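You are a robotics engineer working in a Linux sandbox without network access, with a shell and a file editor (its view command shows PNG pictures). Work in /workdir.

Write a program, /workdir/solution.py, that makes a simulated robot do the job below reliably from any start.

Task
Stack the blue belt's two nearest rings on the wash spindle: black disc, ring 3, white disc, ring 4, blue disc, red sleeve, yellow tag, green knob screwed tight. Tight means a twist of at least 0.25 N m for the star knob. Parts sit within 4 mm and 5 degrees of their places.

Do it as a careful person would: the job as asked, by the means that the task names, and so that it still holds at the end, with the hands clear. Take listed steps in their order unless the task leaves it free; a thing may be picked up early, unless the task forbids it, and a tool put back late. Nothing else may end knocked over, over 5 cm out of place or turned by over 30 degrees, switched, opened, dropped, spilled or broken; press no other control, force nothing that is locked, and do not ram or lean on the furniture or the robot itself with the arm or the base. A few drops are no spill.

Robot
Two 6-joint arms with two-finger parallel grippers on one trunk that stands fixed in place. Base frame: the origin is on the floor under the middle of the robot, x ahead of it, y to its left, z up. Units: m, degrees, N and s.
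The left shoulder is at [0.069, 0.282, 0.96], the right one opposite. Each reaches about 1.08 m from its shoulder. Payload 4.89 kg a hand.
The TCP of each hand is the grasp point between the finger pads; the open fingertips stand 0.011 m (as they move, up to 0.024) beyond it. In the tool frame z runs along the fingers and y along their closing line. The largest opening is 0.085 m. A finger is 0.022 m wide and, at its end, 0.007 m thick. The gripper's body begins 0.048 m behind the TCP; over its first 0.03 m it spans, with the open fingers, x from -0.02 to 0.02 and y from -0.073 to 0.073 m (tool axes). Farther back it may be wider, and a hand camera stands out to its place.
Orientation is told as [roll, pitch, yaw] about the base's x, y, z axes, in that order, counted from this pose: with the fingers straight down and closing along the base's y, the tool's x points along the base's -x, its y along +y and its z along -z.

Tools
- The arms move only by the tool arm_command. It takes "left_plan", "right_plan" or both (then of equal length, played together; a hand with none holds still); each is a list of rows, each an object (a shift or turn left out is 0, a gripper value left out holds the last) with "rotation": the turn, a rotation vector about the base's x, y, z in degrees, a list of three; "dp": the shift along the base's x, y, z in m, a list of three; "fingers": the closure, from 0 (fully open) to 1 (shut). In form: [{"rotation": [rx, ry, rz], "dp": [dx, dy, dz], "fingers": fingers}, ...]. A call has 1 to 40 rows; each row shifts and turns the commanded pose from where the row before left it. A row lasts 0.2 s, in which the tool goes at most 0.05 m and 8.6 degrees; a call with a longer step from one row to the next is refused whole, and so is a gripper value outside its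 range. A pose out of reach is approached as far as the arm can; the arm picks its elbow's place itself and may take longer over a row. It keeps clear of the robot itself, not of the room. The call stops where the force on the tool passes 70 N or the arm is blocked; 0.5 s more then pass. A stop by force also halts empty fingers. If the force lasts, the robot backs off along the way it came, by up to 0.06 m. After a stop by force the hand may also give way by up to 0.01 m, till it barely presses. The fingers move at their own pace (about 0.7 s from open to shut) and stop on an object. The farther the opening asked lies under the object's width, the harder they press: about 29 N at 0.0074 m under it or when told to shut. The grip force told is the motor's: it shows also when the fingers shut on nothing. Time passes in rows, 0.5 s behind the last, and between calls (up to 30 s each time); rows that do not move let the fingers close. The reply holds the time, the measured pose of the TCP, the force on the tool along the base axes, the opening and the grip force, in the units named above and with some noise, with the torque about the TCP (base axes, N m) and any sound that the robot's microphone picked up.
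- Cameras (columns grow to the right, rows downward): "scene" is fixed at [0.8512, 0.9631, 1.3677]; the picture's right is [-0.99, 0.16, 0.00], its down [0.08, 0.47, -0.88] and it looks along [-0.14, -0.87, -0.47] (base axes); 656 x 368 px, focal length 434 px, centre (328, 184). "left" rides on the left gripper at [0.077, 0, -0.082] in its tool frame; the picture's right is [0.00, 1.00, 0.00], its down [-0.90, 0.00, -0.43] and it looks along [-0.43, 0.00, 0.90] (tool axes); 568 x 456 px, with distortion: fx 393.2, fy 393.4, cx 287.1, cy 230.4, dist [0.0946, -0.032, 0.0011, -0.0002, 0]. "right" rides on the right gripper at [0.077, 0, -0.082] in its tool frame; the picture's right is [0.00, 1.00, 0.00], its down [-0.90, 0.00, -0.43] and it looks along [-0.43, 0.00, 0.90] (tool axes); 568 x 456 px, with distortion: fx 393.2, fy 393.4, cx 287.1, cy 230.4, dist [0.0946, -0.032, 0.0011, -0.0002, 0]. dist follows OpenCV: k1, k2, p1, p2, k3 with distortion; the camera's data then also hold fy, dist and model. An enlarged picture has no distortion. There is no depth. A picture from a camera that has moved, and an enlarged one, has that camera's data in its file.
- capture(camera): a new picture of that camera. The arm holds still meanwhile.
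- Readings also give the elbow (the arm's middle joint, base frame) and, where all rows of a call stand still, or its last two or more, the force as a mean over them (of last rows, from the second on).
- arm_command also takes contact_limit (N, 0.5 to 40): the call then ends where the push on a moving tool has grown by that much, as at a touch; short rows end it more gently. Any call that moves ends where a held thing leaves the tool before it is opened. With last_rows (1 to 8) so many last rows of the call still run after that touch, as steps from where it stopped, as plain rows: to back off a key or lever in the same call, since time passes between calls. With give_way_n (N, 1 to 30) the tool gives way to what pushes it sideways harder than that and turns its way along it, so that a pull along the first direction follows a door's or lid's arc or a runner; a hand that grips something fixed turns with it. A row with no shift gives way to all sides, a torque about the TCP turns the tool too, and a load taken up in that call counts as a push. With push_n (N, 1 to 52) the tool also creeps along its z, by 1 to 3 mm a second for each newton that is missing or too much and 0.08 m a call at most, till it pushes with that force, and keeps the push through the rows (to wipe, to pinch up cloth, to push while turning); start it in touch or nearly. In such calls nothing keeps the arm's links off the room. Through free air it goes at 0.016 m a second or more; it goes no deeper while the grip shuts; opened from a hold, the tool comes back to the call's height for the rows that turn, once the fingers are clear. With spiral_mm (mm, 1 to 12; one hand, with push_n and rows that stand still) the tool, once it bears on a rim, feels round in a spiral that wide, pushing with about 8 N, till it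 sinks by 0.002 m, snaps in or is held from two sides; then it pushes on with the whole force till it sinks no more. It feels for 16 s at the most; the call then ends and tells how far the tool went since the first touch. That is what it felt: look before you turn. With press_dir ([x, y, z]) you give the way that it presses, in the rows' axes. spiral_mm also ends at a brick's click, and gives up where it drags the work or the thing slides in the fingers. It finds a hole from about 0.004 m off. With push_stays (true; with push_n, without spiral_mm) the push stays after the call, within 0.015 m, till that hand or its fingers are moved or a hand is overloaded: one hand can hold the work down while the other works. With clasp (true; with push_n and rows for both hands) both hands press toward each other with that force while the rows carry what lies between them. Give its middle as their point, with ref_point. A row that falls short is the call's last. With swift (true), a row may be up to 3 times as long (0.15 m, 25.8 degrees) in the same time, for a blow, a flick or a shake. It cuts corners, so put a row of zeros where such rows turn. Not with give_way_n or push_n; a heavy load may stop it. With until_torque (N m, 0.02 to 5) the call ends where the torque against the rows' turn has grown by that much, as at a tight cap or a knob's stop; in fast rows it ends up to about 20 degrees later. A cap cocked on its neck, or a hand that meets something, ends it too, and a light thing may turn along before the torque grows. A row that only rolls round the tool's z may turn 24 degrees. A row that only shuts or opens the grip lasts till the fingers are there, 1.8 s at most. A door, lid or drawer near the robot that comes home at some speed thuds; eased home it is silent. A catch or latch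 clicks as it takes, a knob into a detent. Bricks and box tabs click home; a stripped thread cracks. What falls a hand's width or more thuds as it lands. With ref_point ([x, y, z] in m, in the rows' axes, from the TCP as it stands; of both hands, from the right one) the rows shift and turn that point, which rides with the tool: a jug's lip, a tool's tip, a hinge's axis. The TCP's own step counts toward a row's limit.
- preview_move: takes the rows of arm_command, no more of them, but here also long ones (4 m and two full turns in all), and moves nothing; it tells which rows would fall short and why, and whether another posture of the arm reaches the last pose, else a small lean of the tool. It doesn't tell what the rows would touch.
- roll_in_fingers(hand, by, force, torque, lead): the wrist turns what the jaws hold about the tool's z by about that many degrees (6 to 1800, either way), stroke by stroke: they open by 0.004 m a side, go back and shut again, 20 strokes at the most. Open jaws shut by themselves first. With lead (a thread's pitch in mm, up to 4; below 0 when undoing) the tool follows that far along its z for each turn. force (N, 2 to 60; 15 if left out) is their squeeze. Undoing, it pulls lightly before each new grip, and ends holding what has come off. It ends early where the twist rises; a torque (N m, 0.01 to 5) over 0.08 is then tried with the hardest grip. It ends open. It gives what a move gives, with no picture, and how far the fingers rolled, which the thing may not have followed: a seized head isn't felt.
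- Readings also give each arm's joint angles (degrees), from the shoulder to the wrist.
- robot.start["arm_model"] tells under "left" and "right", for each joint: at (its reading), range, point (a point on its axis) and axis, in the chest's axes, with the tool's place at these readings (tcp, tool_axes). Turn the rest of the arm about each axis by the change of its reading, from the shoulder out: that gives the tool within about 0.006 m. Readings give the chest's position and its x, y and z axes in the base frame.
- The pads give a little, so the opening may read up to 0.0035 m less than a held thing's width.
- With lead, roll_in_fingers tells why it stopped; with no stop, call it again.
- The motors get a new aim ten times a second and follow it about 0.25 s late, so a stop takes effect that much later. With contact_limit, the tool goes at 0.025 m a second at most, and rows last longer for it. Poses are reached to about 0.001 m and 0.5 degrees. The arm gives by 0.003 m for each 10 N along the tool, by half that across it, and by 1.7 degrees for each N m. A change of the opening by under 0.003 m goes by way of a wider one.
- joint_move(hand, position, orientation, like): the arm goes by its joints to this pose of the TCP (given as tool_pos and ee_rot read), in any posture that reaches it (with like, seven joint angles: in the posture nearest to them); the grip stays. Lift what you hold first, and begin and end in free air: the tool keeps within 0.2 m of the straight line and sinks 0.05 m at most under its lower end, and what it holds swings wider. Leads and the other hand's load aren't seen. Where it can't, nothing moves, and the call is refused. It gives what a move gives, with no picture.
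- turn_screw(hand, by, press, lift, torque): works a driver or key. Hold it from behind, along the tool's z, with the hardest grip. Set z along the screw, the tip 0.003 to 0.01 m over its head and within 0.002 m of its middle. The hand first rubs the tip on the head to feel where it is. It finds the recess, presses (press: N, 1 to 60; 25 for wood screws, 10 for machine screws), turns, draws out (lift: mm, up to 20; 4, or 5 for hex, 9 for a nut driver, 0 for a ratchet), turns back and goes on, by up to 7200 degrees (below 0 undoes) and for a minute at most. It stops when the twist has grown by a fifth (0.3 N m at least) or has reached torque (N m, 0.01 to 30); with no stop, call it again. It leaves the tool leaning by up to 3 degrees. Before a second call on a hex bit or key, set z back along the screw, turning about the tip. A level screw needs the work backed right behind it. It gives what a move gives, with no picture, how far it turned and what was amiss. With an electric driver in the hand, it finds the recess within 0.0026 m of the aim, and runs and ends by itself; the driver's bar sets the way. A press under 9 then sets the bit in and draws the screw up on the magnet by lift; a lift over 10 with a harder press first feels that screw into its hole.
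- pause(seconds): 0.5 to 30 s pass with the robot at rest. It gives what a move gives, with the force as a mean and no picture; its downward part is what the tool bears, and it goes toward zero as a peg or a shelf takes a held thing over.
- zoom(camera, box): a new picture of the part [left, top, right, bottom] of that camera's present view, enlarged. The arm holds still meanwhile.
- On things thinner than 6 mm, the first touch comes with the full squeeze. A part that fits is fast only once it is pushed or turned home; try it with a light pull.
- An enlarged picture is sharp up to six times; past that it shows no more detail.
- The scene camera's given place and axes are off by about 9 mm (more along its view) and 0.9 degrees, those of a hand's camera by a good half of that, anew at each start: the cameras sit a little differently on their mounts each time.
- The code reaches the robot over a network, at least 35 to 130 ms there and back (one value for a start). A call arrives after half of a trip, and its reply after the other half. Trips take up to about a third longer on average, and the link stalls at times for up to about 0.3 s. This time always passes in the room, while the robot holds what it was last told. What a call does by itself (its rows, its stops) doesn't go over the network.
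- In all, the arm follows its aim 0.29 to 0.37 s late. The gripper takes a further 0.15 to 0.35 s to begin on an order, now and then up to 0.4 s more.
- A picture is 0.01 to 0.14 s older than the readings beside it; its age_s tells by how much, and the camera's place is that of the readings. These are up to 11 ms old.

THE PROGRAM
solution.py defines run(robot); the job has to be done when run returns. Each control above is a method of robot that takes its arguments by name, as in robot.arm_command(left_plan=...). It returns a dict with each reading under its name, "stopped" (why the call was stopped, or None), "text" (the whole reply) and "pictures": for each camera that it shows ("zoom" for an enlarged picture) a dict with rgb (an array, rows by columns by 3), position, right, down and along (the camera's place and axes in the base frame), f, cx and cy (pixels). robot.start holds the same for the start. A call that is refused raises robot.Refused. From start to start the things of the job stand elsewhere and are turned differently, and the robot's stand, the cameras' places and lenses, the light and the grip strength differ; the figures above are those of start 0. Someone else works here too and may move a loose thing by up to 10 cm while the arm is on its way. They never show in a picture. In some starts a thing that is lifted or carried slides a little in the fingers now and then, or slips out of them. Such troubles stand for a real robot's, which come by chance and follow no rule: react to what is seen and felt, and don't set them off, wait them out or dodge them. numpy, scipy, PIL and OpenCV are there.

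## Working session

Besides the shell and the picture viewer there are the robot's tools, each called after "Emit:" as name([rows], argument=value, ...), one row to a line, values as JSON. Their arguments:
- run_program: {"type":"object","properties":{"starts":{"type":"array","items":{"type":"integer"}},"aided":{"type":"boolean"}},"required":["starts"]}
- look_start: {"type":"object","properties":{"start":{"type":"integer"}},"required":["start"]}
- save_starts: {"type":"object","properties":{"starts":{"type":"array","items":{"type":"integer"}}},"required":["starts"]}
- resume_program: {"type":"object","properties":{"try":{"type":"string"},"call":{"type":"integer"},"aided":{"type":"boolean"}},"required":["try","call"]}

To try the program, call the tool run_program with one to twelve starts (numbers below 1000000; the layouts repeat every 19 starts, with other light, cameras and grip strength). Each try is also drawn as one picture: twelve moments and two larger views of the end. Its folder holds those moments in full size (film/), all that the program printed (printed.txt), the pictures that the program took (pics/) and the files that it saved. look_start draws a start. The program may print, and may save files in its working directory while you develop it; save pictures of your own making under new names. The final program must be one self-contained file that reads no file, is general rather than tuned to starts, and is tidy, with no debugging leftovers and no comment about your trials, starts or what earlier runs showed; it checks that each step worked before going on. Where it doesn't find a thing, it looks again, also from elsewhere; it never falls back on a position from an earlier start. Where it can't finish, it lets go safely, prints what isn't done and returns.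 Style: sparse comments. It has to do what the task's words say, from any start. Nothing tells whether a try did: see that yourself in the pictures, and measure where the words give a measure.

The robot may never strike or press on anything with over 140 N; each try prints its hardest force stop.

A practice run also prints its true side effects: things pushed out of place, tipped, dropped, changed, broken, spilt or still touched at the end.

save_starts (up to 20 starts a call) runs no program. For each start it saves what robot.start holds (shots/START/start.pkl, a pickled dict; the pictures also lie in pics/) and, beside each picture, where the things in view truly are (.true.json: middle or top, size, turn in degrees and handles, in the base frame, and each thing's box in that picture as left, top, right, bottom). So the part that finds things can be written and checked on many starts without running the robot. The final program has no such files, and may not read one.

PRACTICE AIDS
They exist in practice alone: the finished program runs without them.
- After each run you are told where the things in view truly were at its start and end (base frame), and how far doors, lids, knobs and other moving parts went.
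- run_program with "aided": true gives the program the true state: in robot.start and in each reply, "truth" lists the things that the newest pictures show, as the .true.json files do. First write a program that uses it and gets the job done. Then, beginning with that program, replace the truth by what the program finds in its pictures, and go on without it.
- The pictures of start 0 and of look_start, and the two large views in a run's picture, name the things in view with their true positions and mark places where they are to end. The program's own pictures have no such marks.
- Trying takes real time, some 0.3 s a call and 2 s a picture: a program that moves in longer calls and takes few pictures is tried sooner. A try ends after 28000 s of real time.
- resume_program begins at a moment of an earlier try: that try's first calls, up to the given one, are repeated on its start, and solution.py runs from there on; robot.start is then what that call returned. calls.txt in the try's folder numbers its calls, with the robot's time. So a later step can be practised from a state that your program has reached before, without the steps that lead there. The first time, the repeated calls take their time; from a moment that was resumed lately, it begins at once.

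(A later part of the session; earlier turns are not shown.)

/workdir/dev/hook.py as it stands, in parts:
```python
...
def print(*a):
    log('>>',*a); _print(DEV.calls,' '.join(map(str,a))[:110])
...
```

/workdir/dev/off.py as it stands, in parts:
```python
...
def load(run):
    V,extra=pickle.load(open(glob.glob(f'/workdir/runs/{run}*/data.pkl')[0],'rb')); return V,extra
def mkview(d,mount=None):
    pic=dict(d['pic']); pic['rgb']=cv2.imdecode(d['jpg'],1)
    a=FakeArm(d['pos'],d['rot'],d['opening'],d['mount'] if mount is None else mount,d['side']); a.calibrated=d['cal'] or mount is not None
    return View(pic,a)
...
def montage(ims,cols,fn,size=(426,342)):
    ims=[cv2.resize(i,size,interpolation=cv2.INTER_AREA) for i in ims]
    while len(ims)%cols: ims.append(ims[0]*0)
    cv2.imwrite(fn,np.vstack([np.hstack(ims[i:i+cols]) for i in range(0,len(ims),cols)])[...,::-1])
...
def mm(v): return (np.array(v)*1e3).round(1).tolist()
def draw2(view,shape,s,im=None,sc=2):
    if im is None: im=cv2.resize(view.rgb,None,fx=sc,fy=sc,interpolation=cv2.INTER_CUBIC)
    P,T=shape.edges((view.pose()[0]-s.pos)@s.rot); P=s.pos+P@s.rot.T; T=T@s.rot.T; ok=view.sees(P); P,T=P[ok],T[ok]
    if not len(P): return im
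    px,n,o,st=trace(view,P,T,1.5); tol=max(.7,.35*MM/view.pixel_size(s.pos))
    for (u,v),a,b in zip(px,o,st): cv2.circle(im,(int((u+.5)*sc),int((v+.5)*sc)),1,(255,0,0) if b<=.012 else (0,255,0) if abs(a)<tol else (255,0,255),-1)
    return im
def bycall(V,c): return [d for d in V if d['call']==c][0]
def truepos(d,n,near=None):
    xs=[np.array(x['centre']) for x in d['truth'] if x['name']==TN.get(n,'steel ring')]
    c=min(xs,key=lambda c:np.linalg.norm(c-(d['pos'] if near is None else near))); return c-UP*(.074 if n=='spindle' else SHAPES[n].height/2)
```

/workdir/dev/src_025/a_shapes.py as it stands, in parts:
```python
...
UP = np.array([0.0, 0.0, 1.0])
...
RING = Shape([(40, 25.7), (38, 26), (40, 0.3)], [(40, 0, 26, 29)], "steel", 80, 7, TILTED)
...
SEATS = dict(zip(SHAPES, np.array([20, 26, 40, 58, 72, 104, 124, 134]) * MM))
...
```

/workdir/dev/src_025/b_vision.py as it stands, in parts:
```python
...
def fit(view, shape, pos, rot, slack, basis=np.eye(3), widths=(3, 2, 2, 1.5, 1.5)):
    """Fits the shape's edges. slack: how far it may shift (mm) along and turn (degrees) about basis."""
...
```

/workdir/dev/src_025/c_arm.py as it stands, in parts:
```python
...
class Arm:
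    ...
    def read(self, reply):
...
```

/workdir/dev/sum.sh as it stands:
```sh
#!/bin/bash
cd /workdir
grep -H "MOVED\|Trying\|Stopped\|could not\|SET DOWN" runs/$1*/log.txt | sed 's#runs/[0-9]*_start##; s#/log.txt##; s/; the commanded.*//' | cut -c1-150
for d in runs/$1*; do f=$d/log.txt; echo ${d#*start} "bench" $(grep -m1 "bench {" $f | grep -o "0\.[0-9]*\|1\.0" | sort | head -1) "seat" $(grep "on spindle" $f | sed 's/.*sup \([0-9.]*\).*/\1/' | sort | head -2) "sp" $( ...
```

Emit:
run_program(starts=[140,141,142,143,144,145,146,147,148,149,150,151], aided=true)

```text
start 140: the program ran to its end; ended at 756 s after 272 calls; force stops 0; side effects: none; picture: runs/025_start140/film.png
truly, at the start (base frame, m): wash spindle middle [0.614, -0.048, 0.874], turned -45.0 degrees; black disc middle [0.586, 0.156, 0.809], turned 57.0 degrees; white disc middle [0.77, 0.047, 0.815], turned -84.0 degrees; blue disc middle [0.655, 0.27, 0.816], turned -114.0 degrees; red sleeve middle [0.496, 0.164, 0.81], turned -20.0 degrees; yellow lot tag middle [0.56, 0.328, 0.805], turned 83.0 degrees; steel ring middle [0.851, -0.203, 0.893], turned -20.0 degrees; steel ring middle [0.977, -0.205, 0.893], turned -68.0 degrees; star knob middle [0.581, 0.401, 0.811], turned 12.0 degrees; steel ring middle [0.809, 0.343, 0.818], turned -90.0 degrees; bench scale tare button middle [0.774, 0.465, 0.819], slid to -0.0 (shut 0.0, open 0.002); parts tray middle [0.855, 0.25, 0.809], turned -90.0 degrees; steel ring middle [0.902, 0.25, 0.818], turned -22.0 degrees; steel ring middle [0.902, 0.343, 0.818], turned -39.0 degrees
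truly, at the end (base frame, m): wash spindle middle [0.614, -0.048, 0.874], turned -45.0 degrees; black disc middle [0.614, -0.048, 0.829], turned 36.0 degrees; white disc middle [0.615, -0.048, 0.855], turned -89.0 degrees; blue disc middle [0.614, -0.048, 0.888], turned -139.0 degrees; red sleeve middle [0.614, -0.048, 0.914], turned -40.0 degrees; yellow lot tag middle [0.614, -0.048, 0.929], turned 42.0 degrees; steel ring middle [0.614, -0.048, 0.839], turned -5.0 degrees; steel ring middle [0.615, -0.048, 0.871], turned -50.0 degrees; star knob middle [0.614, -0.048, 0.945], turned -61.0 degrees
truly, parts that move: bench scale tare button slides from 0 (shut) to 2 (open) mm: -0 at the start, -0 to -0 on the way, -0 at the end; gauge block drawer slides from 0 (shut) to 360 (open) mm: 0 at the start, 0 to 0 on the way, 0 at the end; demagnetiser pulse button slides from 0 (shut) to 4 (open) mm: -0 at the start, -0 to -0 on the way, -0 at the end; demagnetiser switch turns from 0 (shut) to 60 (open) degrees: 0 at the start, 0 to 0 on the way, 0 at the end
272 All parts are stacked and the knob is tight.

start 141: the program ran to its end; ended at 943 s after 333 calls; force stops 0; side effects: none; picture: runs/025_start141/film.png
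truly, at the start (base frame, m): wash spindle middle [0.678, -0.097, 0.874], turned 76.0 degrees; black disc middle [0.51, -0.017, 0.809], turned -85.0 degrees; white disc middle [0.585, 0.103, 0.815], turned -80.0 degrees; blue disc middle [0.557, 0.225, 0.816], turned -74.0 degrees; red sleeve middle [0.602, 0.381, 0.81], turned 13.0 degrees; yellow lot tag middle [0.467, 0.301, 0.805], turned -177.0 degrees; steel ring middle [0.807, -0.26, 0.893], turned -20.0 degrees; steel ring middle [0.913, -0.262, 0.893], turned -65.0 degrees; star knob middle [0.643, 0.279, 0.811], turned 116.0 degrees; steel ring middle [0.759, 0.293, 0.818], turned -90.0 degrees; bench scale tare button middle [0.724, 0.415, 0.819], slid to -0.0 (shut 0.0, open 0.002); parts tray middle [0.805, 0.2, 0.809], turned -90.0 degrees
truly, at the end (base frame, m): wash spindle middle [0.678, -0.097, 0.874], turned 76.0 degrees; black disc middle [0.678, -0.097, 0.829], turned -78.0 degrees; white disc middle [0.678, -0.097, 0.855], turned -94.0 degrees; blue disc middle [0.678, -0.096, 0.888], turned -98.0 degrees; red sleeve middle [0.678, -0.097, 0.914], turned -40.0 degrees; yellow lot tag middle [0.678, -0.097, 0.929], turned 145.0 degrees; steel ring middle [0.678, -0.096, 0.839], turned -5.0 degrees; steel ring middle [0.678, -0.096, 0.871], turned -49.0 degrees; star knob middle [0.678, -0.097, 0.945], turned 51.0 degrees
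truly, parts that move: bench scale tare button slides from 0 (shut) to 2 (open) mm: -0 at the start, -0 to -0 on the way, -0 at the end; gauge block drawer slides from 0 (shut) to 360 (open) mm: 0 at the start, 0 to 0 on the way, 0 at the end; demagnetiser pulse button slides from 0 (shut) to 4 (open) mm: -0 at the start, -0 to -0 on the way, -0 at the end; demagnetiser switch turns from 0 (shut) to 60 (open) degrees: 0 at the start, 0 to 0 on the way, 0 at the end
198 Trying again: the red sleeve is not where it was.
252 Trying again: stopped in row 33 (left hand): the held thing left the tool; the commanded pose is now the measu
333 All parts are stacked and the knob is tight.

start 142: the program ran to its end; ended at 819 s after 285 calls; force stops 0; side effects: none; picture: runs/025_start142/film.png
truly, at the start (base frame, m): wash spindle middle [0.574, -0.105, 0.874], turned 20.0 degrees; black disc middle [0.451, 0.155, 0.809], turned -97.0 degrees; white disc middle [0.544, 0.03, 0.815], turned -17.0 degrees; blue disc middle [0.588, 0.325, 0.816], turned -96.0 degrees; red sleeve middle [0.542, 0.423, 0.81], turned 49.0 degrees; yellow lot tag middle [0.609, 0.184, 0.805], turned 8.0 degrees; steel ring middle [0.768, -0.216, 0.893], turned -22.0 degrees; steel ring middle [0.915, -0.187, 0.893], turned 150.0 degrees; star knob middle [0.466, 0.325, 0.811], turned 28.0 degrees; steel ring middle [0.709, 0.343, 0.818], turned -90.0 degrees; bench scale tare button middle [0.674, 0.465, 0.819], slid to -0.0 (shut 0.0, open 0.002); steel ring middle [0.802, 0.343, 0.818], turned -39.0 degrees; parts tray middle [0.755, 0.25, 0.809], turned -90.0 degrees; steel ring middle [0.802, 0.25, 0.818], turned -22.0 degrees; demagnetiser pulse button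 middle [0.918, 0.318, 0.856], slid to -0.0 (shut 0.0, open 0.004); bench scale middle [0.76, 0.52, 0.809], turned -90.0 degrees
truly, at the end (base frame, m): wash spindle middle [0.574, -0.105, 0.874], turned 20.0 degrees; white disc middle [0.575, -0.106, 0.855], turned -27.0 degrees; blue disc middle [0.575, -0.105, 0.888], turned -141.0 degrees; red sleeve middle [0.575, -0.105, 0.914], turned 16.0 degrees; yellow lot tag middle [0.575, -0.105, 0.929], turned -25.0 degrees; steel ring middle [0.575, -0.105, 0.839], turned -13.0 degrees; steel ring middle [0.575, -0.105, 0.871], turned 159.0 degrees; star knob middle [0.574, -0.105, 0.945], turned -64.0 degrees
truly, parts that move: bench scale tare button slides from 0 (shut) to 2 (open) mm: -0 at the start, -0 to -0 on the way, -0 at the end; demagnetiser pulse button slides from 0 (shut) to 4 (open) mm: -0 at the start, -0 to -0 on the way, -0 at the end; gauge block drawer slides from 0 (shut) to 360 (open) mm: 0 at the start, 0 to 0 on the way, 0 at the end; demagnetiser switch turns from 0 (shut) to 60 (open) degrees: 0 at the start, 0 to 0 on the way, 0 at the end
285 All parts are stacked and the knob is tight.

start 143: the program ran to its end; ended at 773 s after 292 calls; force stops 0; side effects: none; picture: runs/025_start143/film.png
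truly, at the start (base frame, m): wash spindle middle [0.663, -0.411, 0.874], turned 102.0 degrees; black disc middle [0.737, -0.085, 0.809], turned -1.0 degrees; white disc middle [0.609, 0.202, 0.815], turned -18.0 degrees; blue disc middle [0.709, 0.126, 0.816], turned -90.0 degrees; red sleeve middle [0.524, 0.174, 0.81], turned -141.0 degrees; yellow lot tag middle [0.577, 0.061, 0.805], turned 16.0 degrees; steel ring middle [0.84, -0.305, 0.893], turned -15.0 degrees; steel ring middle [0.987, -0.286, 0.893], turned -145.0 degrees; star knob middle [0.559, -0.11, 0.811], turned 35.0 degrees; steel ring middle [0.809, 0.243, 0.818], turned -90.0 degrees; bench scale tare button middle [0.774, 0.365, 0.819], slid to -0.0 (shut 0.0, open 0.002); parts tray middle [0.855, 0.15, 0.809], turned -90.0 degrees
truly, at the end (base frame, m): wash spindle middle [0.663, -0.411, 0.874], turned 102.0 degrees; black disc middle [0.664, -0.411, 0.829], turned -26.0 degrees; white disc middle [0.664, -0.411, 0.855], turned -73.0 degrees; blue disc middle [0.664, -0.411, 0.888], turned -130.0 degrees; red sleeve middle [0.664, -0.411, 0.914], turned 169.0 degrees; yellow lot tag middle [0.663, -0.411, 0.929], turned -29.0 degrees; steel ring middle [0.663, -0.411, 0.839], turned -30.0 degrees; steel ring middle [0.664, -0.412, 0.871], turned -155.0 degrees; star knob middle [0.663, -0.411, 0.945], turned -19.0 degrees
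truly, parts that move: bench scale tare button slides from 0 (shut) to 2 (open) mm: -0 at the start, -0 to -0 on the way, -0 at the end; gauge block drawer slides from 0 (shut) to 360 (open) mm: 0 at the start, 0 to 0 on the way, 0 at the end; demagnetiser pulse button slides from 0 (shut) to 4 (open) mm: -0 at the start, -0 to -0 on the way, -0 at the end
292 All parts are stacked and the knob is tight.

start 144: the program ran to its end; ended at 822 s after 289 calls; force stops 0; side effects: none; picture: runs/025_start144/film.png
truly, at the start (base frame, m): wash spindle middle [0.578, -0.097, 0.874], turned -93.0 degrees; black disc middle [0.507, 0.095, 0.809], turned 145.0 degrees; white disc middle [0.625, 0.077, 0.815], turned 130.0 degrees; blue disc middle [0.481, 0.362, 0.816], turned 180.0 degrees; red sleeve middle [0.618, 0.308, 0.81], turned -163.0 degrees; yellow lot tag middle [0.631, 0.429, 0.805], turned -141.0 degrees; steel ring middle [0.796, -0.21, 0.893], turned -23.0 degrees; steel ring middle [0.917, -0.216, 0.893], turned -65.0 degrees; star knob middle [0.502, 0.269, 0.811], turned -54.0 degrees; steel ring middle [0.759, 0.343, 0.818], turned -90.0 degrees; bench scale tare button middle [0.724, 0.465, 0.819], slid to -0.0 (shut 0.0, open 0.002)
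truly, at the end (base frame, m): wash spindle middle [0.601, -0.035, 0.874], turned -94.0 degrees; black disc middle [0.601, -0.035, 0.829], turned 136.0 degrees; white disc middle [0.601, -0.035, 0.855], turned 120.0 degrees; blue disc middle [0.6, -0.035, 0.888], turned 150.0 degrees; red sleeve middle [0.6, -0.035, 0.914], turned 162.0 degrees; yellow lot tag middle [0.6, -0.035, 0.929], turned 174.0 degrees; steel ring middle [0.602, -0.036, 0.839], turned -1.0 degrees; steel ring middle [0.6, -0.034, 0.871], turned -50.0 degrees; star knob middle [0.601, -0.035, 0.945], turned -123.0 degrees
truly, parts that move: bench scale tare button slides from 0 (shut) to 2 (open) mm: -0 at the start, -0 to -0 on the way, -0 at the end; gauge block drawer slides from 0 (shut) to 360 (open) mm: 0 at the start, 0 to 0 on the way, 0 at the end; demagnetiser pulse button slides from 0 (shut) to 4 (open) mm: -0 at the start, -0 to -0 on the way, -0 at the end; height gauge zero button slides from 0 (shut) to 4 (open) mm: -0 at the start, -0 to -0 on the way, -0 at the end; gauge platen slides from 0 (shut) to 55 (open) mm: -0 at the start, -0 to -0 on the way, -0 at the end
112 Trying again: the ring 3 is not seen in its place.
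289 All parts are stacked and the knob is tight.

start 145: the program ran to its end; ended at 804 s after 284 calls; force stops 0; side effects: none; picture: runs/025_start145/film.png
truly, at the start (base frame, m): wash spindle middle [0.633, -0.136, 0.874], turned -131.0 degrees; black disc middle [0.51, 0.035, 0.809], turned -102.0 degrees; white disc middle [0.6, 0.152, 0.815], turned -108.0 degrees; blue disc middle [0.501, 0.345, 0.816], turned -82.0 degrees; red sleeve middle [0.609, 0.064, 0.81], turned 8.0 degrees; yellow lot tag middle [0.477, 0.132, 0.805], turned 31.0 degrees; steel ring middle [0.823, -0.308, 0.893], turned -21.0 degrees; steel ring middle [1.014, -0.31, 0.893], turned -159.0 degrees; star knob middle [0.612, -0.003, 0.811], turned -149.0 degrees; steel ring middle [0.759, 0.243, 0.818], turned -90.0 degrees; bench scale tare button middle [0.724, 0.365, 0.819], slid to -0.0 (shut 0.0, open 0.002); parts tray middle [0.805, 0.15, 0.809], turned -90.0 degrees; steel ring middle [0.852, 0.243, 0.818], turned -39.0 degrees; steel ring middle [0.852, 0.15, 0.818], turned -22.0 degrees; bench scale middle [0.81, 0.42, 0.809], turned -90.0 degrees; demagnetiser pulse button middle [0.968, 0.218, 0.856], slid to -0.0 (shut 0.0, open 0.004)
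truly, at the end (base frame, m): wash spindle middle [0.633, -0.136, 0.874], turned -131.0 degrees; white disc middle [0.633, -0.136, 0.855], turned -128.0 degrees; blue disc middle [0.633, -0.136, 0.888], turned -137.0 degrees; red sleeve middle [0.633, -0.136, 0.914], turned -7.0 degrees; yellow lot tag middle [0.632, -0.136, 0.929], turned 6.0 degrees; steel ring middle [0.633, -0.136, 0.839], turned -6.0 degrees; steel ring middle [0.633, -0.136, 0.871], turned -149.0 degrees; star knob middle [0.633, -0.136, 0.945], turned 168.0 degrees
truly, parts that move: bench scale tare button slides from 0 (shut) to 2 (open) mm: -0 at the start, -0 to -0 on the way, -0 at the end; demagnetiser pulse button slides from 0 (shut) to 4 (open) mm: -0 at the start, -0 to -0 on the way, -0 at the end; gauge block drawer slides from 0 (shut) to 360 (open) mm: 0 at the start, 0 to 0 on the way, 0 at the end; demagnetiser switch turns from 0 (shut) to 60 (open) degrees: 0 at the start, 0 to 0 on the way, 0 at the end
284 All parts are stacked and the knob is tight.

start 146: the program ran to its end; ended at 823 s after 297 calls; force stops 0; side effects: none; picture: runs/025_start146/film.png
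truly, at the start (base frame, m): wash spindle middle [0.534, -0.158, 0.874], turned 56.0 degrees; black disc middle [0.436, 0.043, 0.809], turned 42.0 degrees; white disc middle [0.55, 0.037, 0.815], turned -36.0 degrees; blue disc middle [0.605, 0.195, 0.816], turned -99.0 degrees; red sleeve middle [0.528, 0.215, 0.81], turned 176.0 degrees; yellow lot tag middle [0.453, 0.226, 0.805], turned -66.0 degrees; steel ring middle [0.759, -0.299, 0.893], turned 10.0 degrees; steel ring middle [0.882, -0.31, 0.893], turned 112.0 degrees; star knob middle [0.462, 0.334, 0.811], turned 40.0 degrees; steel ring middle [0.709, 0.243, 0.818], turned -90.0 degrees; bench scale tare button middle [0.674, 0.365, 0.819], slid to -0.0 (shut 0.0, open 0.002); parts tray middle [0.755, 0.15, 0.809], turned -90.0 degrees; steel ring middle [0.802, 0.15, 0.818], turned -22.0 degrees; steel ring middle [0.802, 0.243, 0.818], turned -39.0 degrees
truly, at the end (base frame, m): wash spindle middle [0.534, -0.158, 0.874], turned 56.0 degrees; black disc middle [0.534, -0.158, 0.829], turned 20.0 degrees; white disc middle [0.534, -0.158, 0.855], turned -51.0 degrees; blue disc middle [0.534, -0.158, 0.888], turned -143.0 degrees; red sleeve middle [0.534, -0.158, 0.914], turned 141.0 degrees; yellow lot tag middle [0.534, -0.158, 0.929], turned -111.0 degrees; steel ring middle [0.535, -0.157, 0.839], turned 30.0 degrees; steel ring middle [0.534, -0.158, 0.871], turned 122.0 degrees; star knob middle [0.534, -0.158, 0.945], turned -34.0 degrees
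truly, parts that move: bench scale tare button slides from 0 (shut) to 2 (open) mm: -0 at the start, -0 to -0 on the way, -0 at the end; gauge block drawer slides from 0 (shut) to 360 (open) mm: 0 at the start, 0 to 0 on the way, 0 at the end; demagnetiser pulse button slides from 0 (shut) to 4 (open) mm: -0 at the start, -0 to -0 on the way, -0 at the end; ramp roller turns from 0 (shut) to 360 (open) degrees: 0 at the start, 0 to 0 on the way, 0 at the end; ramp roller turns from 0 (shut) to 360 (open) degrees: 0 at the start, 0 to 0 on the way, 0 at the end; ramp roller turns from 0 (shut) to 360 (open) degrees: 0 at the start, 0 to 0 on the way, 0 at the end; ramp roller turns from 0 (shut) to 360 (open) degrees: 0 at the start, 0 to 0 on the way, 0 at the end; ramp roller turns from 0 (shut) to 360 (open) degrees: 0 at the start, 0 to 0 on the way, 0 at the end
163 Trying again: the blue disc is not where it was.
297 All parts are stacked and the knob is tight.

start 147: the program ran to its end; ended at 835 s after 304 calls; force stops 0; side effects: none; picture: runs/025_start147/film.png
truly, at the start (base frame, m): wash spindle middle [0.557, 0.015, 0.874], turned -96.0 degrees; black disc middle [0.465, 0.174, 0.809], turned 155.0 degrees; white disc middle [0.58, 0.189, 0.815], turned 91.0 degrees; blue disc middle [0.455, 0.522, 0.816], turned 94.0 degrees; red sleeve middle [0.478, 0.324, 0.81], turned -176.0 degrees; yellow lot tag middle [0.539, 0.467, 0.805], turned -93.0 degrees; steel ring middle [0.74, -0.162, 0.893], turned -20.0 degrees; steel ring middle [0.845, -0.16, 0.893], turned -65.0 degrees; star knob middle [0.602, 0.301, 0.811], turned -124.0 degrees; steel ring middle [0.709, 0.393, 0.818], turned -90.0 degrees; parts tray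 middle [0.755, 0.3, 0.809], turned -90.0 degrees; bench scale tare button middle [0.674, 0.515, 0.819], slid to -0.0 (shut 0.0, open 0.002)
truly, at the end (base frame, m): wash spindle middle [0.557, 0.015, 0.874], turned -96.0 degrees; black disc middle [0.556, 0.015, 0.829], turned 134.0 degrees; white disc middle [0.557, 0.015, 0.855], turned 71.0 degrees; blue disc middle [0.557, 0.015, 0.888], turned 53.0 degrees; red sleeve middle [0.556, 0.015, 0.914], turned 158.0 degrees; yellow lot tag middle [0.556, 0.015, 0.929], turned -149.0 degrees; steel ring middle [0.557, 0.015, 0.839], turned 10.0 degrees; steel ring middle [0.557, 0.015, 0.871], turned -60.0 degrees; star knob middle [0.557, 0.015, 0.945], turned 176.0 degrees
truly, parts that move: bench scale tare button slides from 0 (shut) to 2 (open) mm: -0 at the start, -0 to -0 on the way, -0 at the end; gauge block drawer slides from 0 (shut) to 360 (open) mm: 0 at the start, 0 to 0 on the way, 0 at the end; demagnetiser pulse button slides from 0 (shut) to 4 (open) mm: -0 at the start, -0 to -0 on the way, -0 at the end; demagnetiser switch turns from 0 (shut) to 60 (open) degrees: 0 at the start, 0 to 0 on the way, 0 at the end; ramp roller turns from 0 (shut) to 360 (open) degrees: 0 at the start, 0 to 0 on the way, 0 at the end; ramp roller turns from 0 (shut) to 360 (open) degrees: 0 at the start, 0 to 0 on the way, 0 at the end
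177 Trying again: the blue disc is not where it was.
304 All parts are stacked and the knob is tight.

start 148: the program ran to its end; ended at 1052 s after 389 calls; force stops 0; side effects: none; picture: runs/025_start148/film.png
truly, at the start (base frame, m): wash spindle middle [0.591, -0.189, 0.874], turned -108.0 degrees; black disc middle [0.48, -0.035, 0.809], turned 103.0 degrees; white disc middle [0.639, -0.031, 0.815], turned -12.0 degrees; blue disc middle [0.628, 0.154, 0.816], turned -100.0 degrees; red sleeve middle [0.633, 0.362, 0.81], turned -15.0 degrees; yellow lot tag middle [0.496, 0.094, 0.805], turned 167.0 degrees; steel ring middle [0.789, -0.265, 0.893], turned -22.0 degrees; steel ring middle [0.895, -0.26, 0.893], turned -65.0 degrees; star knob middle [0.602, 0.267, 0.811], turned -22.0 degrees; steel ring middle [0.759, 0.293, 0.818], turned -90.0 degrees; parts tray middle [0.805, 0.2, 0.809], turned -90.0 degrees; bench scale tare button middle [0.724, 0.415, 0.819], slid to -0.0 (shut 0.0, open 0.002); steel ring middle [0.852, 0.2, 0.818], turned -22.0 degrees; steel ring middle [0.852, 0.293, 0.818], turned -39.0 degrees
truly, at the end (base frame, m): wash spindle middle [0.591, -0.189, 0.874], turned -108.0 degrees; black disc middle [0.591, -0.189, 0.829], turned 74.0 degrees; white disc middle [0.592, -0.189, 0.855], turned -27.0 degrees; blue disc middle [0.591, -0.189, 0.888], turned -121.0 degrees; red sleeve middle [0.591, -0.189, 0.914], turned -57.0 degrees; yellow lot tag middle [0.592, -0.189, 0.929], turned 137.0 degrees; steel ring middle [0.591, -0.19, 0.839], turned 1.0 degrees; steel ring middle [0.591, -0.188, 0.871], turned -50.0 degrees; star knob middle [0.591, -0.189, 0.945], turned 58.0 degrees
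truly, parts that move: bench scale tare button slides from 0 (shut) to 2 (open) mm: -0 at the start, -0 to -0 on the way, -0 at the end; gauge block drawer slides from 0 (shut) to 360 (open) mm: 0 at the start, 0 to 0 on the way, 0 at the end
178 Trying again: stopped in row 8 (left hand): the held thing left the tool; the commanded pose is now the measur
230 Trying again: the red sleeve is not where it was.
318 Trying again: stopped in row 8 (right hand): the held thing left the tool; the commanded pose is now the measu
389 All parts are stacked and the knob is tight.

start 149: the program ran to its end; ended at 791 s after 263 calls; force stops 0; side effects: none; picture: runs/025_start149/film.png
truly, at the start (base frame, m): wash spindle middle [0.738, -0.094, 0.874], turned -1.0 degrees; black disc middle [0.584, 0.159, 0.809], turned 84.0 degrees; white disc middle [0.697, 0.061, 0.815], turned -19.0 degrees; blue disc middle [0.73, 0.189, 0.816], turned -113.0 degrees; red sleeve middle [0.685, 0.386, 0.81], turned 115.0 degrees; yellow lot tag middle [0.573, 0.303, 0.805], turned -61.0 degrees; steel ring middle [0.92, -0.258, 0.893], turned -21.0 degrees; steel ring middle [1.044, -0.256, 0.893], turned -152.0 degrees; star knob middle [0.659, 0.31, 0.811], turned -137.0 degrees; bench scale tare button middle [0.824, 0.415, 0.819], slid to -0.0 (shut 0.0, open 0.002); steel ring middle [0.859, 0.293, 0.818], turned -90.0 degrees
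truly, at the end (base frame, m): wash spindle middle [0.738, -0.094, 0.874], turned -1.0 degrees; black disc middle [0.739, -0.094, 0.829], turned 74.0 degrees; white disc middle [0.739, -0.094, 0.855], turned -30.0 degrees; blue disc middle [0.739, -0.094, 0.888], turned -133.0 degrees; red sleeve middle [0.738, -0.094, 0.914], turned 75.0 degrees; yellow lot tag middle [0.739, -0.093, 0.929], turned -90.0 degrees; steel ring middle [0.738, -0.094, 0.839], turned -7.0 degrees; steel ring middle [0.739, -0.094, 0.871], turned -142.0 degrees; star knob middle [0.738, -0.094, 0.945], turned 164.0 degrees
truly, parts that move: bench scale tare button slides from 0 (shut) to 2 (open) mm: -0 at the start, -0 to -0 on the way, -0 at the end; gauge block drawer slides from 0 (shut) to 360 (open) mm: 0 at the start, 0 to 0 on the way, 0 at the end; gauge platen slides from 0 (shut) to 55 (open) mm: -0 at the start, -0 to -0 on the way, -0 at the end; demagnetiser pulse button slides from 0 (shut) to 4 (open) mm: -0 at the start, -0 to -0 on the way, -0 at the end
263 All parts are stacked and the knob is tight.

start 150: the program ran to its end; ended at 928 s after 326 calls; force stops 0; side effects: none; picture: runs/025_start150/film.png
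truly, at the start (base frame, m): wash spindle middle [0.74, -0.242, 0.874], turned 32.0 degrees; black disc middle [0.651, -0.106, 0.809], turned -112.0 degrees; white disc middle [0.79, -0.088, 0.815], turned 110.0 degrees; blue disc middle [0.684, 0.148, 0.816], turned -60.0 degrees; red sleeve middle [0.814, 0.126, 0.81], turned 126.0 degrees; yellow lot tag middle [0.68, 0.299, 0.805], turned -106.0 degrees; steel ring middle [0.961, -0.339, 0.893], turned 2.0 degrees; steel ring middle [1.11, -0.384, 0.893], turned 5.0 degrees; star knob middle [0.798, 0.302, 0.811], turned -169.0 degrees
truly, at the end (base frame, m): wash spindle middle [0.74, -0.242, 0.874], turned 32.0 degrees; black disc middle [0.739, -0.242, 0.829], turned -145.0 degrees; white disc middle [0.74, -0.241, 0.855], turned 95.0 degrees; blue disc middle [0.74, -0.242, 0.888], turned -88.0 degrees; red sleeve middle [0.739, -0.242, 0.914], turned 58.0 degrees; yellow lot tag middle [0.74, -0.241, 0.929], turned -147.0 degrees; steel ring middle [0.739, -0.241, 0.839], turned 7.0 degrees; steel ring middle [0.739, -0.241, 0.871], turned 50.0 degrees; star knob middle [0.74, -0.242, 0.945], turned 126.0 degrees
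truly, parts that move: bench scale tare button slides from 0 (shut) to 2 (open) mm: -0 at the start, -0 to -0 on the way, -0 at the end; gauge block drawer slides from 0 (shut) to 360 (open) mm: 0 at the start, 0 to 0 on the way, 0 at the end; demagnetiser pulse button slides from 0 (shut) to 4 (open) mm: -0 at the start, -0 to -0 on the way, -0 at the end; height gauge zero button slides from 0 (shut) to 4 (open) mm: -0 at the start, -0 to -0 on the way, -0 at the end; ramp roller turns from 0 (shut) to 360 (open) degrees: 0 at the start, 0 to 0 on the way, 0 at the end; ramp roller turns from 0 (shut) to 360 (open) degrees: 0 at the start, 0 to 0 on the way, 0 at the end; ramp roller turns from 0 (shut) to 360 (open) degrees: 0 at the start, 0 to 0 on the way, 0 at the end; ramp roller turns from 0 (shut) to 360 (open) degrees: 0 at the start, 0 to 0 on the way, 0 at the end
60 Trying again: the black disc is not where it was.
326 All parts are stacked and the knob is tight.

start 151: the program ran to its end; ended at 865 s after 303 calls; force stops 0; side effects: none; picture: runs/025_start151/film.png
truly, at the start (base frame, m): wash spindle middle [0.803, -0.171, 0.874], turned 142.0 degrees; black disc middle [0.621, -0.096, 0.809], turned 29.0 degrees; white disc middle [0.697, 0.016, 0.815], turned 53.0 degrees; blue disc middle [0.67, 0.161, 0.816], turned -119.0 degrees; red sleeve middle [0.543, 0.159, 0.81], turned 141.0 degrees; yellow lot tag middle [0.552, 0.092, 0.805], turned 94.0 degrees; steel ring middle [0.826, -0.336, 0.893], turned -41.0 degrees; steel ring middle [1.026, -0.328, 0.893], turned -57.0 degrees; star knob middle [0.637, 0.307, 0.811], turned 113.0 degrees; steel ring middle [0.809, 0.243, 0.818], turned -90.0 degrees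; bench scale tare button middle [0.774, 0.365, 0.819], slid to -0.0 (shut 0.0, open 0.002); gauge block drawer middle [0.653, 0.33, 0.687], slid to 0.0 (shut 0.0, open 0.36); parts tray middle [0.855, 0.15, 0.809], turned -90.0 degrees
truly, at the end (base frame, m): wash spindle middle [0.803, -0.171, 0.874], turned 142.0 degrees; black disc middle [0.803, -0.171, 0.829], turned 19.0 degrees; white disc middle [0.803, -0.171, 0.855], turned 38.0 degrees; blue disc middle [0.803, -0.172, 0.888], turned -137.0 degrees; red sleeve middle [0.803, -0.172, 0.914], turned 117.0 degrees; yellow lot tag middle [0.803, -0.171, 0.929], turned 69.0 degrees; steel ring middle [0.802, -0.171, 0.839], turned 1.0 degrees; steel ring middle [0.804, -0.171, 0.871], turned -32.0 degrees; star knob middle [0.803, -0.171, 0.945], turned 44.0 degrees
truly, parts that move: bench scale tare button slides from 0 (shut) to 2 (open) mm: -0 at the start, -0 to -0 on the way, -0 at the end; gauge block drawer slides from 0 (shut) to 360 (open) mm: 0 at the start, 0 to 0 on the way, 0 at the end; demagnetiser pulse button slides from 0 (shut) to 4 (open) mm: -0 at the start, -0 to -0 on the way, -0 at the end; gauge platen slides from 0 (shut) to 55 (open) mm: -0 at the start, -0 to -0 on the way, -0 at the end; ramp roller turns from 0 (shut) to 360 (open) degrees: 0 at the start, 0 to 0 on the way, 0 at the end; demagnetiser switch turns from 0 (shut) to 60 (open) degrees: 0 at the start, 0 to 0 on the way, 0 at the end
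303 All parts are stacked and the knob is tight.
```

```bash
cd /workdir; dev/sum.sh 025; for s in 141 146 147 148 150; do echo == $s; grep -B3 -A5 "not where it was" runs/025_start$s/log.txt | cut -c1-150; done; echo; grep -B6 -A8 "not seen in its place" runs/025_start144/log.txt | cut -c1-150
```

```text
141:[198 486] >> Trying again: the red sleeve is not where it was.
141:[214 528]   MOVED {'red sleeve': ([59.9, 33.9, -0.0], 'err [0.9, 0.4, -0.5] tilt 0')}
141:[252 615] >> Trying again: stopped in row 33 (left hand): the held thing left the tool
141:[266 650]   MOVED {'yellow tag': ([112.6, -383.7, -0.0], 'err [0.1, -0.2, -0.5] tilt 0')}
144:[112 280] >> Trying again: the ring 3 is not seen in its place.
146:[163 381] >> Trying again: the blue disc is not where it was.
146:[178 420]   MOVED {'blue disc': ([1.3, 72.8, 0.0], 'err [-1.4, 0.1, -0.9] tilt 0')}
147:[177 403] >> Trying again: the blue disc is not where it was.
147:[191 440]   MOVED {'blue disc': ([-6.1, -54.4, 0.0], 'err [-0.7, 0.1, -0.9] tilt 0')}
148:[178 408] >> Trying again: stopped in row 8 (left hand): the held thing left the tool
148:[195 452]   MOVED {'blue disc': ([-1.7, -22.1, -0.0], 'err [1.1, 0.6, -0.8] tilt 0')}
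148:[230 532] >> Trying again: the red sleeve is not where it was.
148:[246 572]   MOVED {'red sleeve': ([-49.4, 12.3, -0.0], 'err [1.1, -0.3, -0.5] tilt 0')}
148:[318 718] >> Trying again: stopped in row 8 (right hand): the held thing left the tool
148:[340 773] SET DOWN [ 0.61  -0.019  0.799]
150:[60 158] >> Trying again: the black disc is not where it was.
150:[67 175]   MOVED {'black disc': ([63.1, 33.0, -0.0], 'err [-0.5, -1.0, -0.9] tilt 0')}
150:[281 655] SET DOWN [ 0.712 -0.047  0.799]
151:[258 596] SET DOWN [0.637 0.004 0.799]
140 bench 0.66 seat 0.66 0.71 sp 0.55 0.59 load 0.40 0.61 spirals 2 nudge [-0.3, 1.3] lim 3 cal 33/0.13 29/0.13 rolls 3
141 bench 0.77 seat 0.76 0.78 sp 0.56 0.58 load 0.60 0.72 spirals 2 nudge [-0.4, -0.2] lim 3 cal 36/0.12 21/0.09 rolls 3
142 bench 0.7 seat 0.71 0.74 sp 0.53 0.59 load 0.42 0.55 spirals 2 nudge [-0.5, -1.2] lim 3 cal 32/0.11 30/0.08 rolls 3
143 bench 0.64 seat 0.74 0.74 sp 0.56 0.58 load 0.47 0.47 spirals 3 nudge [-0.3, 0.4] lim 3 cal 28/0.11 18/0.08 rolls 3
144 bench 0.64 seat 0.49 0.51 sp 0.49 0.51 load 0.61 0.63 spirals 4 nudge [-0.2, 1.1] lim 3 cal 32/0.09 21/0.13 rolls 3
145 bench 0.66 seat 0.77 0.81 sp 0.64 0.72 load 0.58 0.74 spirals 1 nudge [-0.4, 0.9] lim 3 cal 29/0.10 39/0.13 rolls 3
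146 bench 0.69 seat 0.69 0.76 sp 0.62 0.65 load 0.74 0.80 spirals 0 nudge [0.5, -0.0] lim 3 cal 30/0.18 25/0.11 rolls 3
147 bench 0.6 seat 0.65 0.71 sp 0.49 0.56 load 0.55 0.63 spirals 4 nudge [0.1, 1.2] lim 3 cal 29/0.13 25/0.12 rolls 3
148 bench 0.7 seat 0.70 0.76 sp 0.56 0.61 load 0.61 0.62 spirals 1 nudge [-0.1, -0.3] lim 3 cal 31/0.16 32/0.22 rolls 3
149 bench 0.73 seat 0.73 0.80 sp 0.62 0.63 load 0.71 0.80 spirals 1 nudge [-0.7, -0.5] lim 3 cal 33/0.08 26/0.10 rolls 3
150 bench 0.7 seat 0.75 0.77 sp 0.55 0.61 load 0.54 0.77 spirals 4 nudge [-0.5, 1.4] lim 3 cal 26/0.06 21/0.10 rolls 3
151 bench 0.73 seat 0.76 0.76 sp 0.54 0.55 load 0.66 0.68 spirals 3 nudge [-0.8, 0.1] lim 3 cal 29/0.10 32/0.14 rolls 3
== 141
[192 465]   on spindle blue disc -0.8 sup 0.79 err [0.1, -0.7, -0.7] tilt 0
[192 465]   refit 0.68 True err [0.1, 0.3, 0.0] tilt 0
[192 465] TAKE red sleeve left 45 -125 -160 relay None
[198 486] >> Trying again: the red sleeve is not where it was.
[212 517]   askew red sleeve None
[214 528]   MOVED {'red sleeve': ([59.9, 33.9, -0.0], 'err [0.9, 0.4, -0.5] tilt 0')}
[214 528] TAKE red sleeve left 45 170 120 relay None
[223 551]   took True err [0.0, 0.1, -0.5] tilt 0 0.028
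[226 560]   load sup 0.90 shift [-0.1, -0.3, 1.2] y -0.3 tilt 44.4 err [-0.3, 0.4, -0.0] tilt 0
== 146
[158 363]   on spindle ring 4 -1.4 sup 0.96 err [0.2, 0.4, -0.6] tilt 0
[158 363]   refit 0.67 True err [0.2, 0.4, -0.1] tilt 0
[158 363] TAKE blue disc right 45 165 115 relay None
[163 381] >> Trying again: the blue disc is not where it was.
[176 408]   askew blue disc None
[178 420]   MOVED {'blue disc': ([1.3, 72.8, 0.0], 'err [-1.4, 0.1, -0.9] tilt 0')}
[178 420] TAKE blue disc right 45 165 115 relay None
[190 451]   took True err [-0.6, 0.1, -0.9] tilt 0 0.0395
[193 460]   load sup 0.90 shift [0.3, -0.1, -0.8] y -0.1 tilt 43.8 err [-0.3, 0.3, -1.1] tilt 1
== 147
[172 390]   on spindle ring 4 -0.2 sup 0.95 err [-0.8, 0.6, -0.7] tilt 0
[172 390]   refit 0.57 True err [-0.8, -0.4, -0.2] tilt 0
[172 390] TAKE blue disc left 45 105 35 relay None
[177 403] >> Trying again: the blue disc is not where it was.
[189 426]   askew blue disc None
[191 440]   MOVED {'blue disc': ([-6.1, -54.4, 0.0], 'err [-0.7, 0.1, -0.9] tilt 0')}
[191 440] TAKE blue disc left 45 -55 -100 relay None
[203 464]   took True err [-0.9, 0.4, -0.9] tilt 0 0.0393
[206 474]   load sup 0.93 shift [-0.4, -0.7, -0.4] y -0.7 tilt 44.6 err [-0.6, 0.5, -1.2] tilt 0
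== 148
[224 512]   on spindle blue disc 1.5 sup 0.84 err [1.1, -1.1, -0.8] tilt 0
[224 512]   refit 0.57 True err [1.1, -1.1, -0.0] tilt 0
[224 512] TAKE red sleeve left 45 160 110 relay None
[230 532] >> Trying again: the red sleeve is not where it was.
[244 562]   askew red sleeve None
[246 572]   MOVED {'red sleeve': ([-49.4, 12.3, -0.0], 'err [1.1, -0.3, -0.5] tilt 0')}
[246 572] TAKE red sleeve right 45 -75 -120 relay None
[260 605]   took True err [-0.2, 0.3, -0.5] tilt 0 0.0277
[263 616]   load sup 0.97 shift [0.1, 0.3, 0.8] y 0.3 tilt 44.8 err [0.7, 0.2, 0.2] tilt 0
== 150
[49 122] cal right 21 res 0.10 [-1.9, 0.8, 3.1, -0.6, 2.1, 11.9] bench 0.7992
[54 138] rings [[960.7, -339.6, 879.2], [1111.0, -384.9, 879.2]] belt [867.7, -360.1, 879.2]
[54 138] TAKE black disc left 45 110 105 relay None
[60 158] >> Trying again: the black disc is not where it was.
[67 175]   MOVED {'black disc': ([63.1, 33.0, -0.0], 'err [-0.5, -1.0, -0.9] tilt 0')}
[73 185]   askew black disc None
[75 204] TAKE black disc right 45 140 110 relay None
[86 230]   took True err [-1.0, -0.5, -0.9] tilt 0 0.0543
[89 236]   load sup 0.80 shift [-0.3, 0.4, 1.1] y 0.4 tilt 46.0 err [0.1, 0.0, 0.5] tilt 0

[100 241]   load sup 0.87 shift [-0.6, -0.6, -0.2] y 0.1 tilt 44.9 err [0.3, 0.7, -2.1] tilt 0
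[104 254]   touch h 30.0 off [0.1, -0.2] lim 6
[105 271]   spiral h 29.8 off [3.3, -0.5] None
[106 271]   load sup 0.81 shift [0.8, -0.2, -3.8] y -0.1 tilt 44.8 err [0.2, 0.5, -0.9] tilt 0
[112 280]   on spindle ring 3 None sup 0.49 err [-1.1, 1.8, -0.9] tilt 0
[112 280]   refit 0.57 False err [-0.1, 0.8, -0.4] tilt 0
[112 280] >> Trying again: the ring 3 is not seen in its place.
[119 293]   on spindle ring 3 -0.4 sup 0.51 err [-1.3, 1.9, -0.9] tilt 0
[119 293]   refit 0.51 True err [-0.3, 0.9, -0.4] tilt 0
[119 293] TAKE white disc left 45 135 125 relay None
[130 321]   took True err [-0.8, 0.3, -0.9] tilt 0 0.0559
[133 327]   load sup 0.89 shift [-0.1, 0.2, 1.1] y 0.2 tilt 45.1 err [-0.3, 0.4, -0.1] tilt 0
[133 327]   spindle 0.70 [600.5, -35.0, 799.1] err [-0.5, 0.0, -0.4] tilt 0
[135 330]   load sup 0.93 shift [0.2, -0.1, -0.2] y 0.1 tilt 44.9 err [-0.8, 0.4, 0.2] tilt 0
[136 334]   touch h 125.5 off [0.0, 0.5] lim 4
```

```bash
cd /workdir; ls -la runs/025_start144/data.pkl; cat > dev/t38.py <<'P'
exec(open('dev/off.py').read())
V,ex=load('025_start144'); ims=[]
for c in (112,119):
    d=bycall(V,c); v=mkview(d); seat=np.r_[0.6005,-0.0345,0.7991]+UP*SEATS['ring 3']
    tp=truepos(d,'ring 3',seat); print(c,d['tag'],mm(tp-seat),v.focal)
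    for slack in ((1,1,4,0,0,0),(2,2,4,0,0,0)):
        for widths in ((20,12,8,5,3,2,1.5),(12, 8, 5, 3, 2, 1.5), (6, 4, 3, 2, 1.5)):
            s=fit(v,RING,seat,np.eye(3),slack,widths=widths); print(slack,widths,'%.2f'%s.support,mm(s.pos-tp))
    s=fit(v,RING,seat,np.eye(3),(1,1,4,0,0,0),widths=(12,8,5,3,2,1.5)); ims.append(draw2(v,RING,s))
montage(ims,2,'/tmp/m.png',(760,610))
P
python3 dev/t38.py
```

```text
-rw-r--r-- 1 agent agent 25321641 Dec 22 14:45 runs/025_start144/data.pkl
112 confirm ring 3 [1.5, -1.5, 0.9] [1344.1 1344.1]
(1, 1, 4, 0, 0, 0) (20, 12, 8, 5, 3, 2, 1.5) 0.70 [0.9, 2.8, -7.9]
(1, 1, 4, 0, 0, 0) (12, 8, 5, 3, 2, 1.5) 0.47 [-1.1, 2.0, -1.8]
(1, 1, 4, 0, 0, 0) (6, 4, 3, 2, 1.5) 0.47 [-1.1, 1.9, -1.7]
(2, 2, 4, 0, 0, 0) (20, 12, 8, 5, 3, 2, 1.5) 0.71 [0.9, 2.8, -8.0]
(2, 2, 4, 0, 0, 0) (12, 8, 5, 3, 2, 1.5) 0.46 [-1.1, 2.0, -1.8]
(2, 2, 4, 0, 0, 0) (6, 4, 3, 2, 1.5) 0.45 [-1.1, 2.0, -1.8]
119 recover ring 3 [1.5, -1.5, 0.9] [1441.2 1441.2]
(1, 1, 4, 0, 0, 0) (20, 12, 8, 5, 3, 2, 1.5) 0.51 [-1.3, 0.9, -2.2]
(1, 1, 4, 0, 0, 0) (12, 8, 5, 3, 2, 1.5) 0.53 [-1.9, 1.1, -1.3]
(1, 1, 4, 0, 0, 0) (6, 4, 3, 2, 1.5) 0.47 [-0.9, 1.3, -1.2]
(2, 2, 4, 0, 0, 0) (20, 12, 8, 5, 3, 2, 1.5) 0.62 [0.0, 0.7, -2.8]
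(2, 2, 4, 0, 0, 0) (12, 8, 5, 3, 2, 1.5) 0.53 [-2.0, 1.1, -1.2]
(2, 2, 4, 0, 0, 0) (6, 4, 3, 2, 1.5) 0.48 [-0.8, 1.3, -1.3]
```

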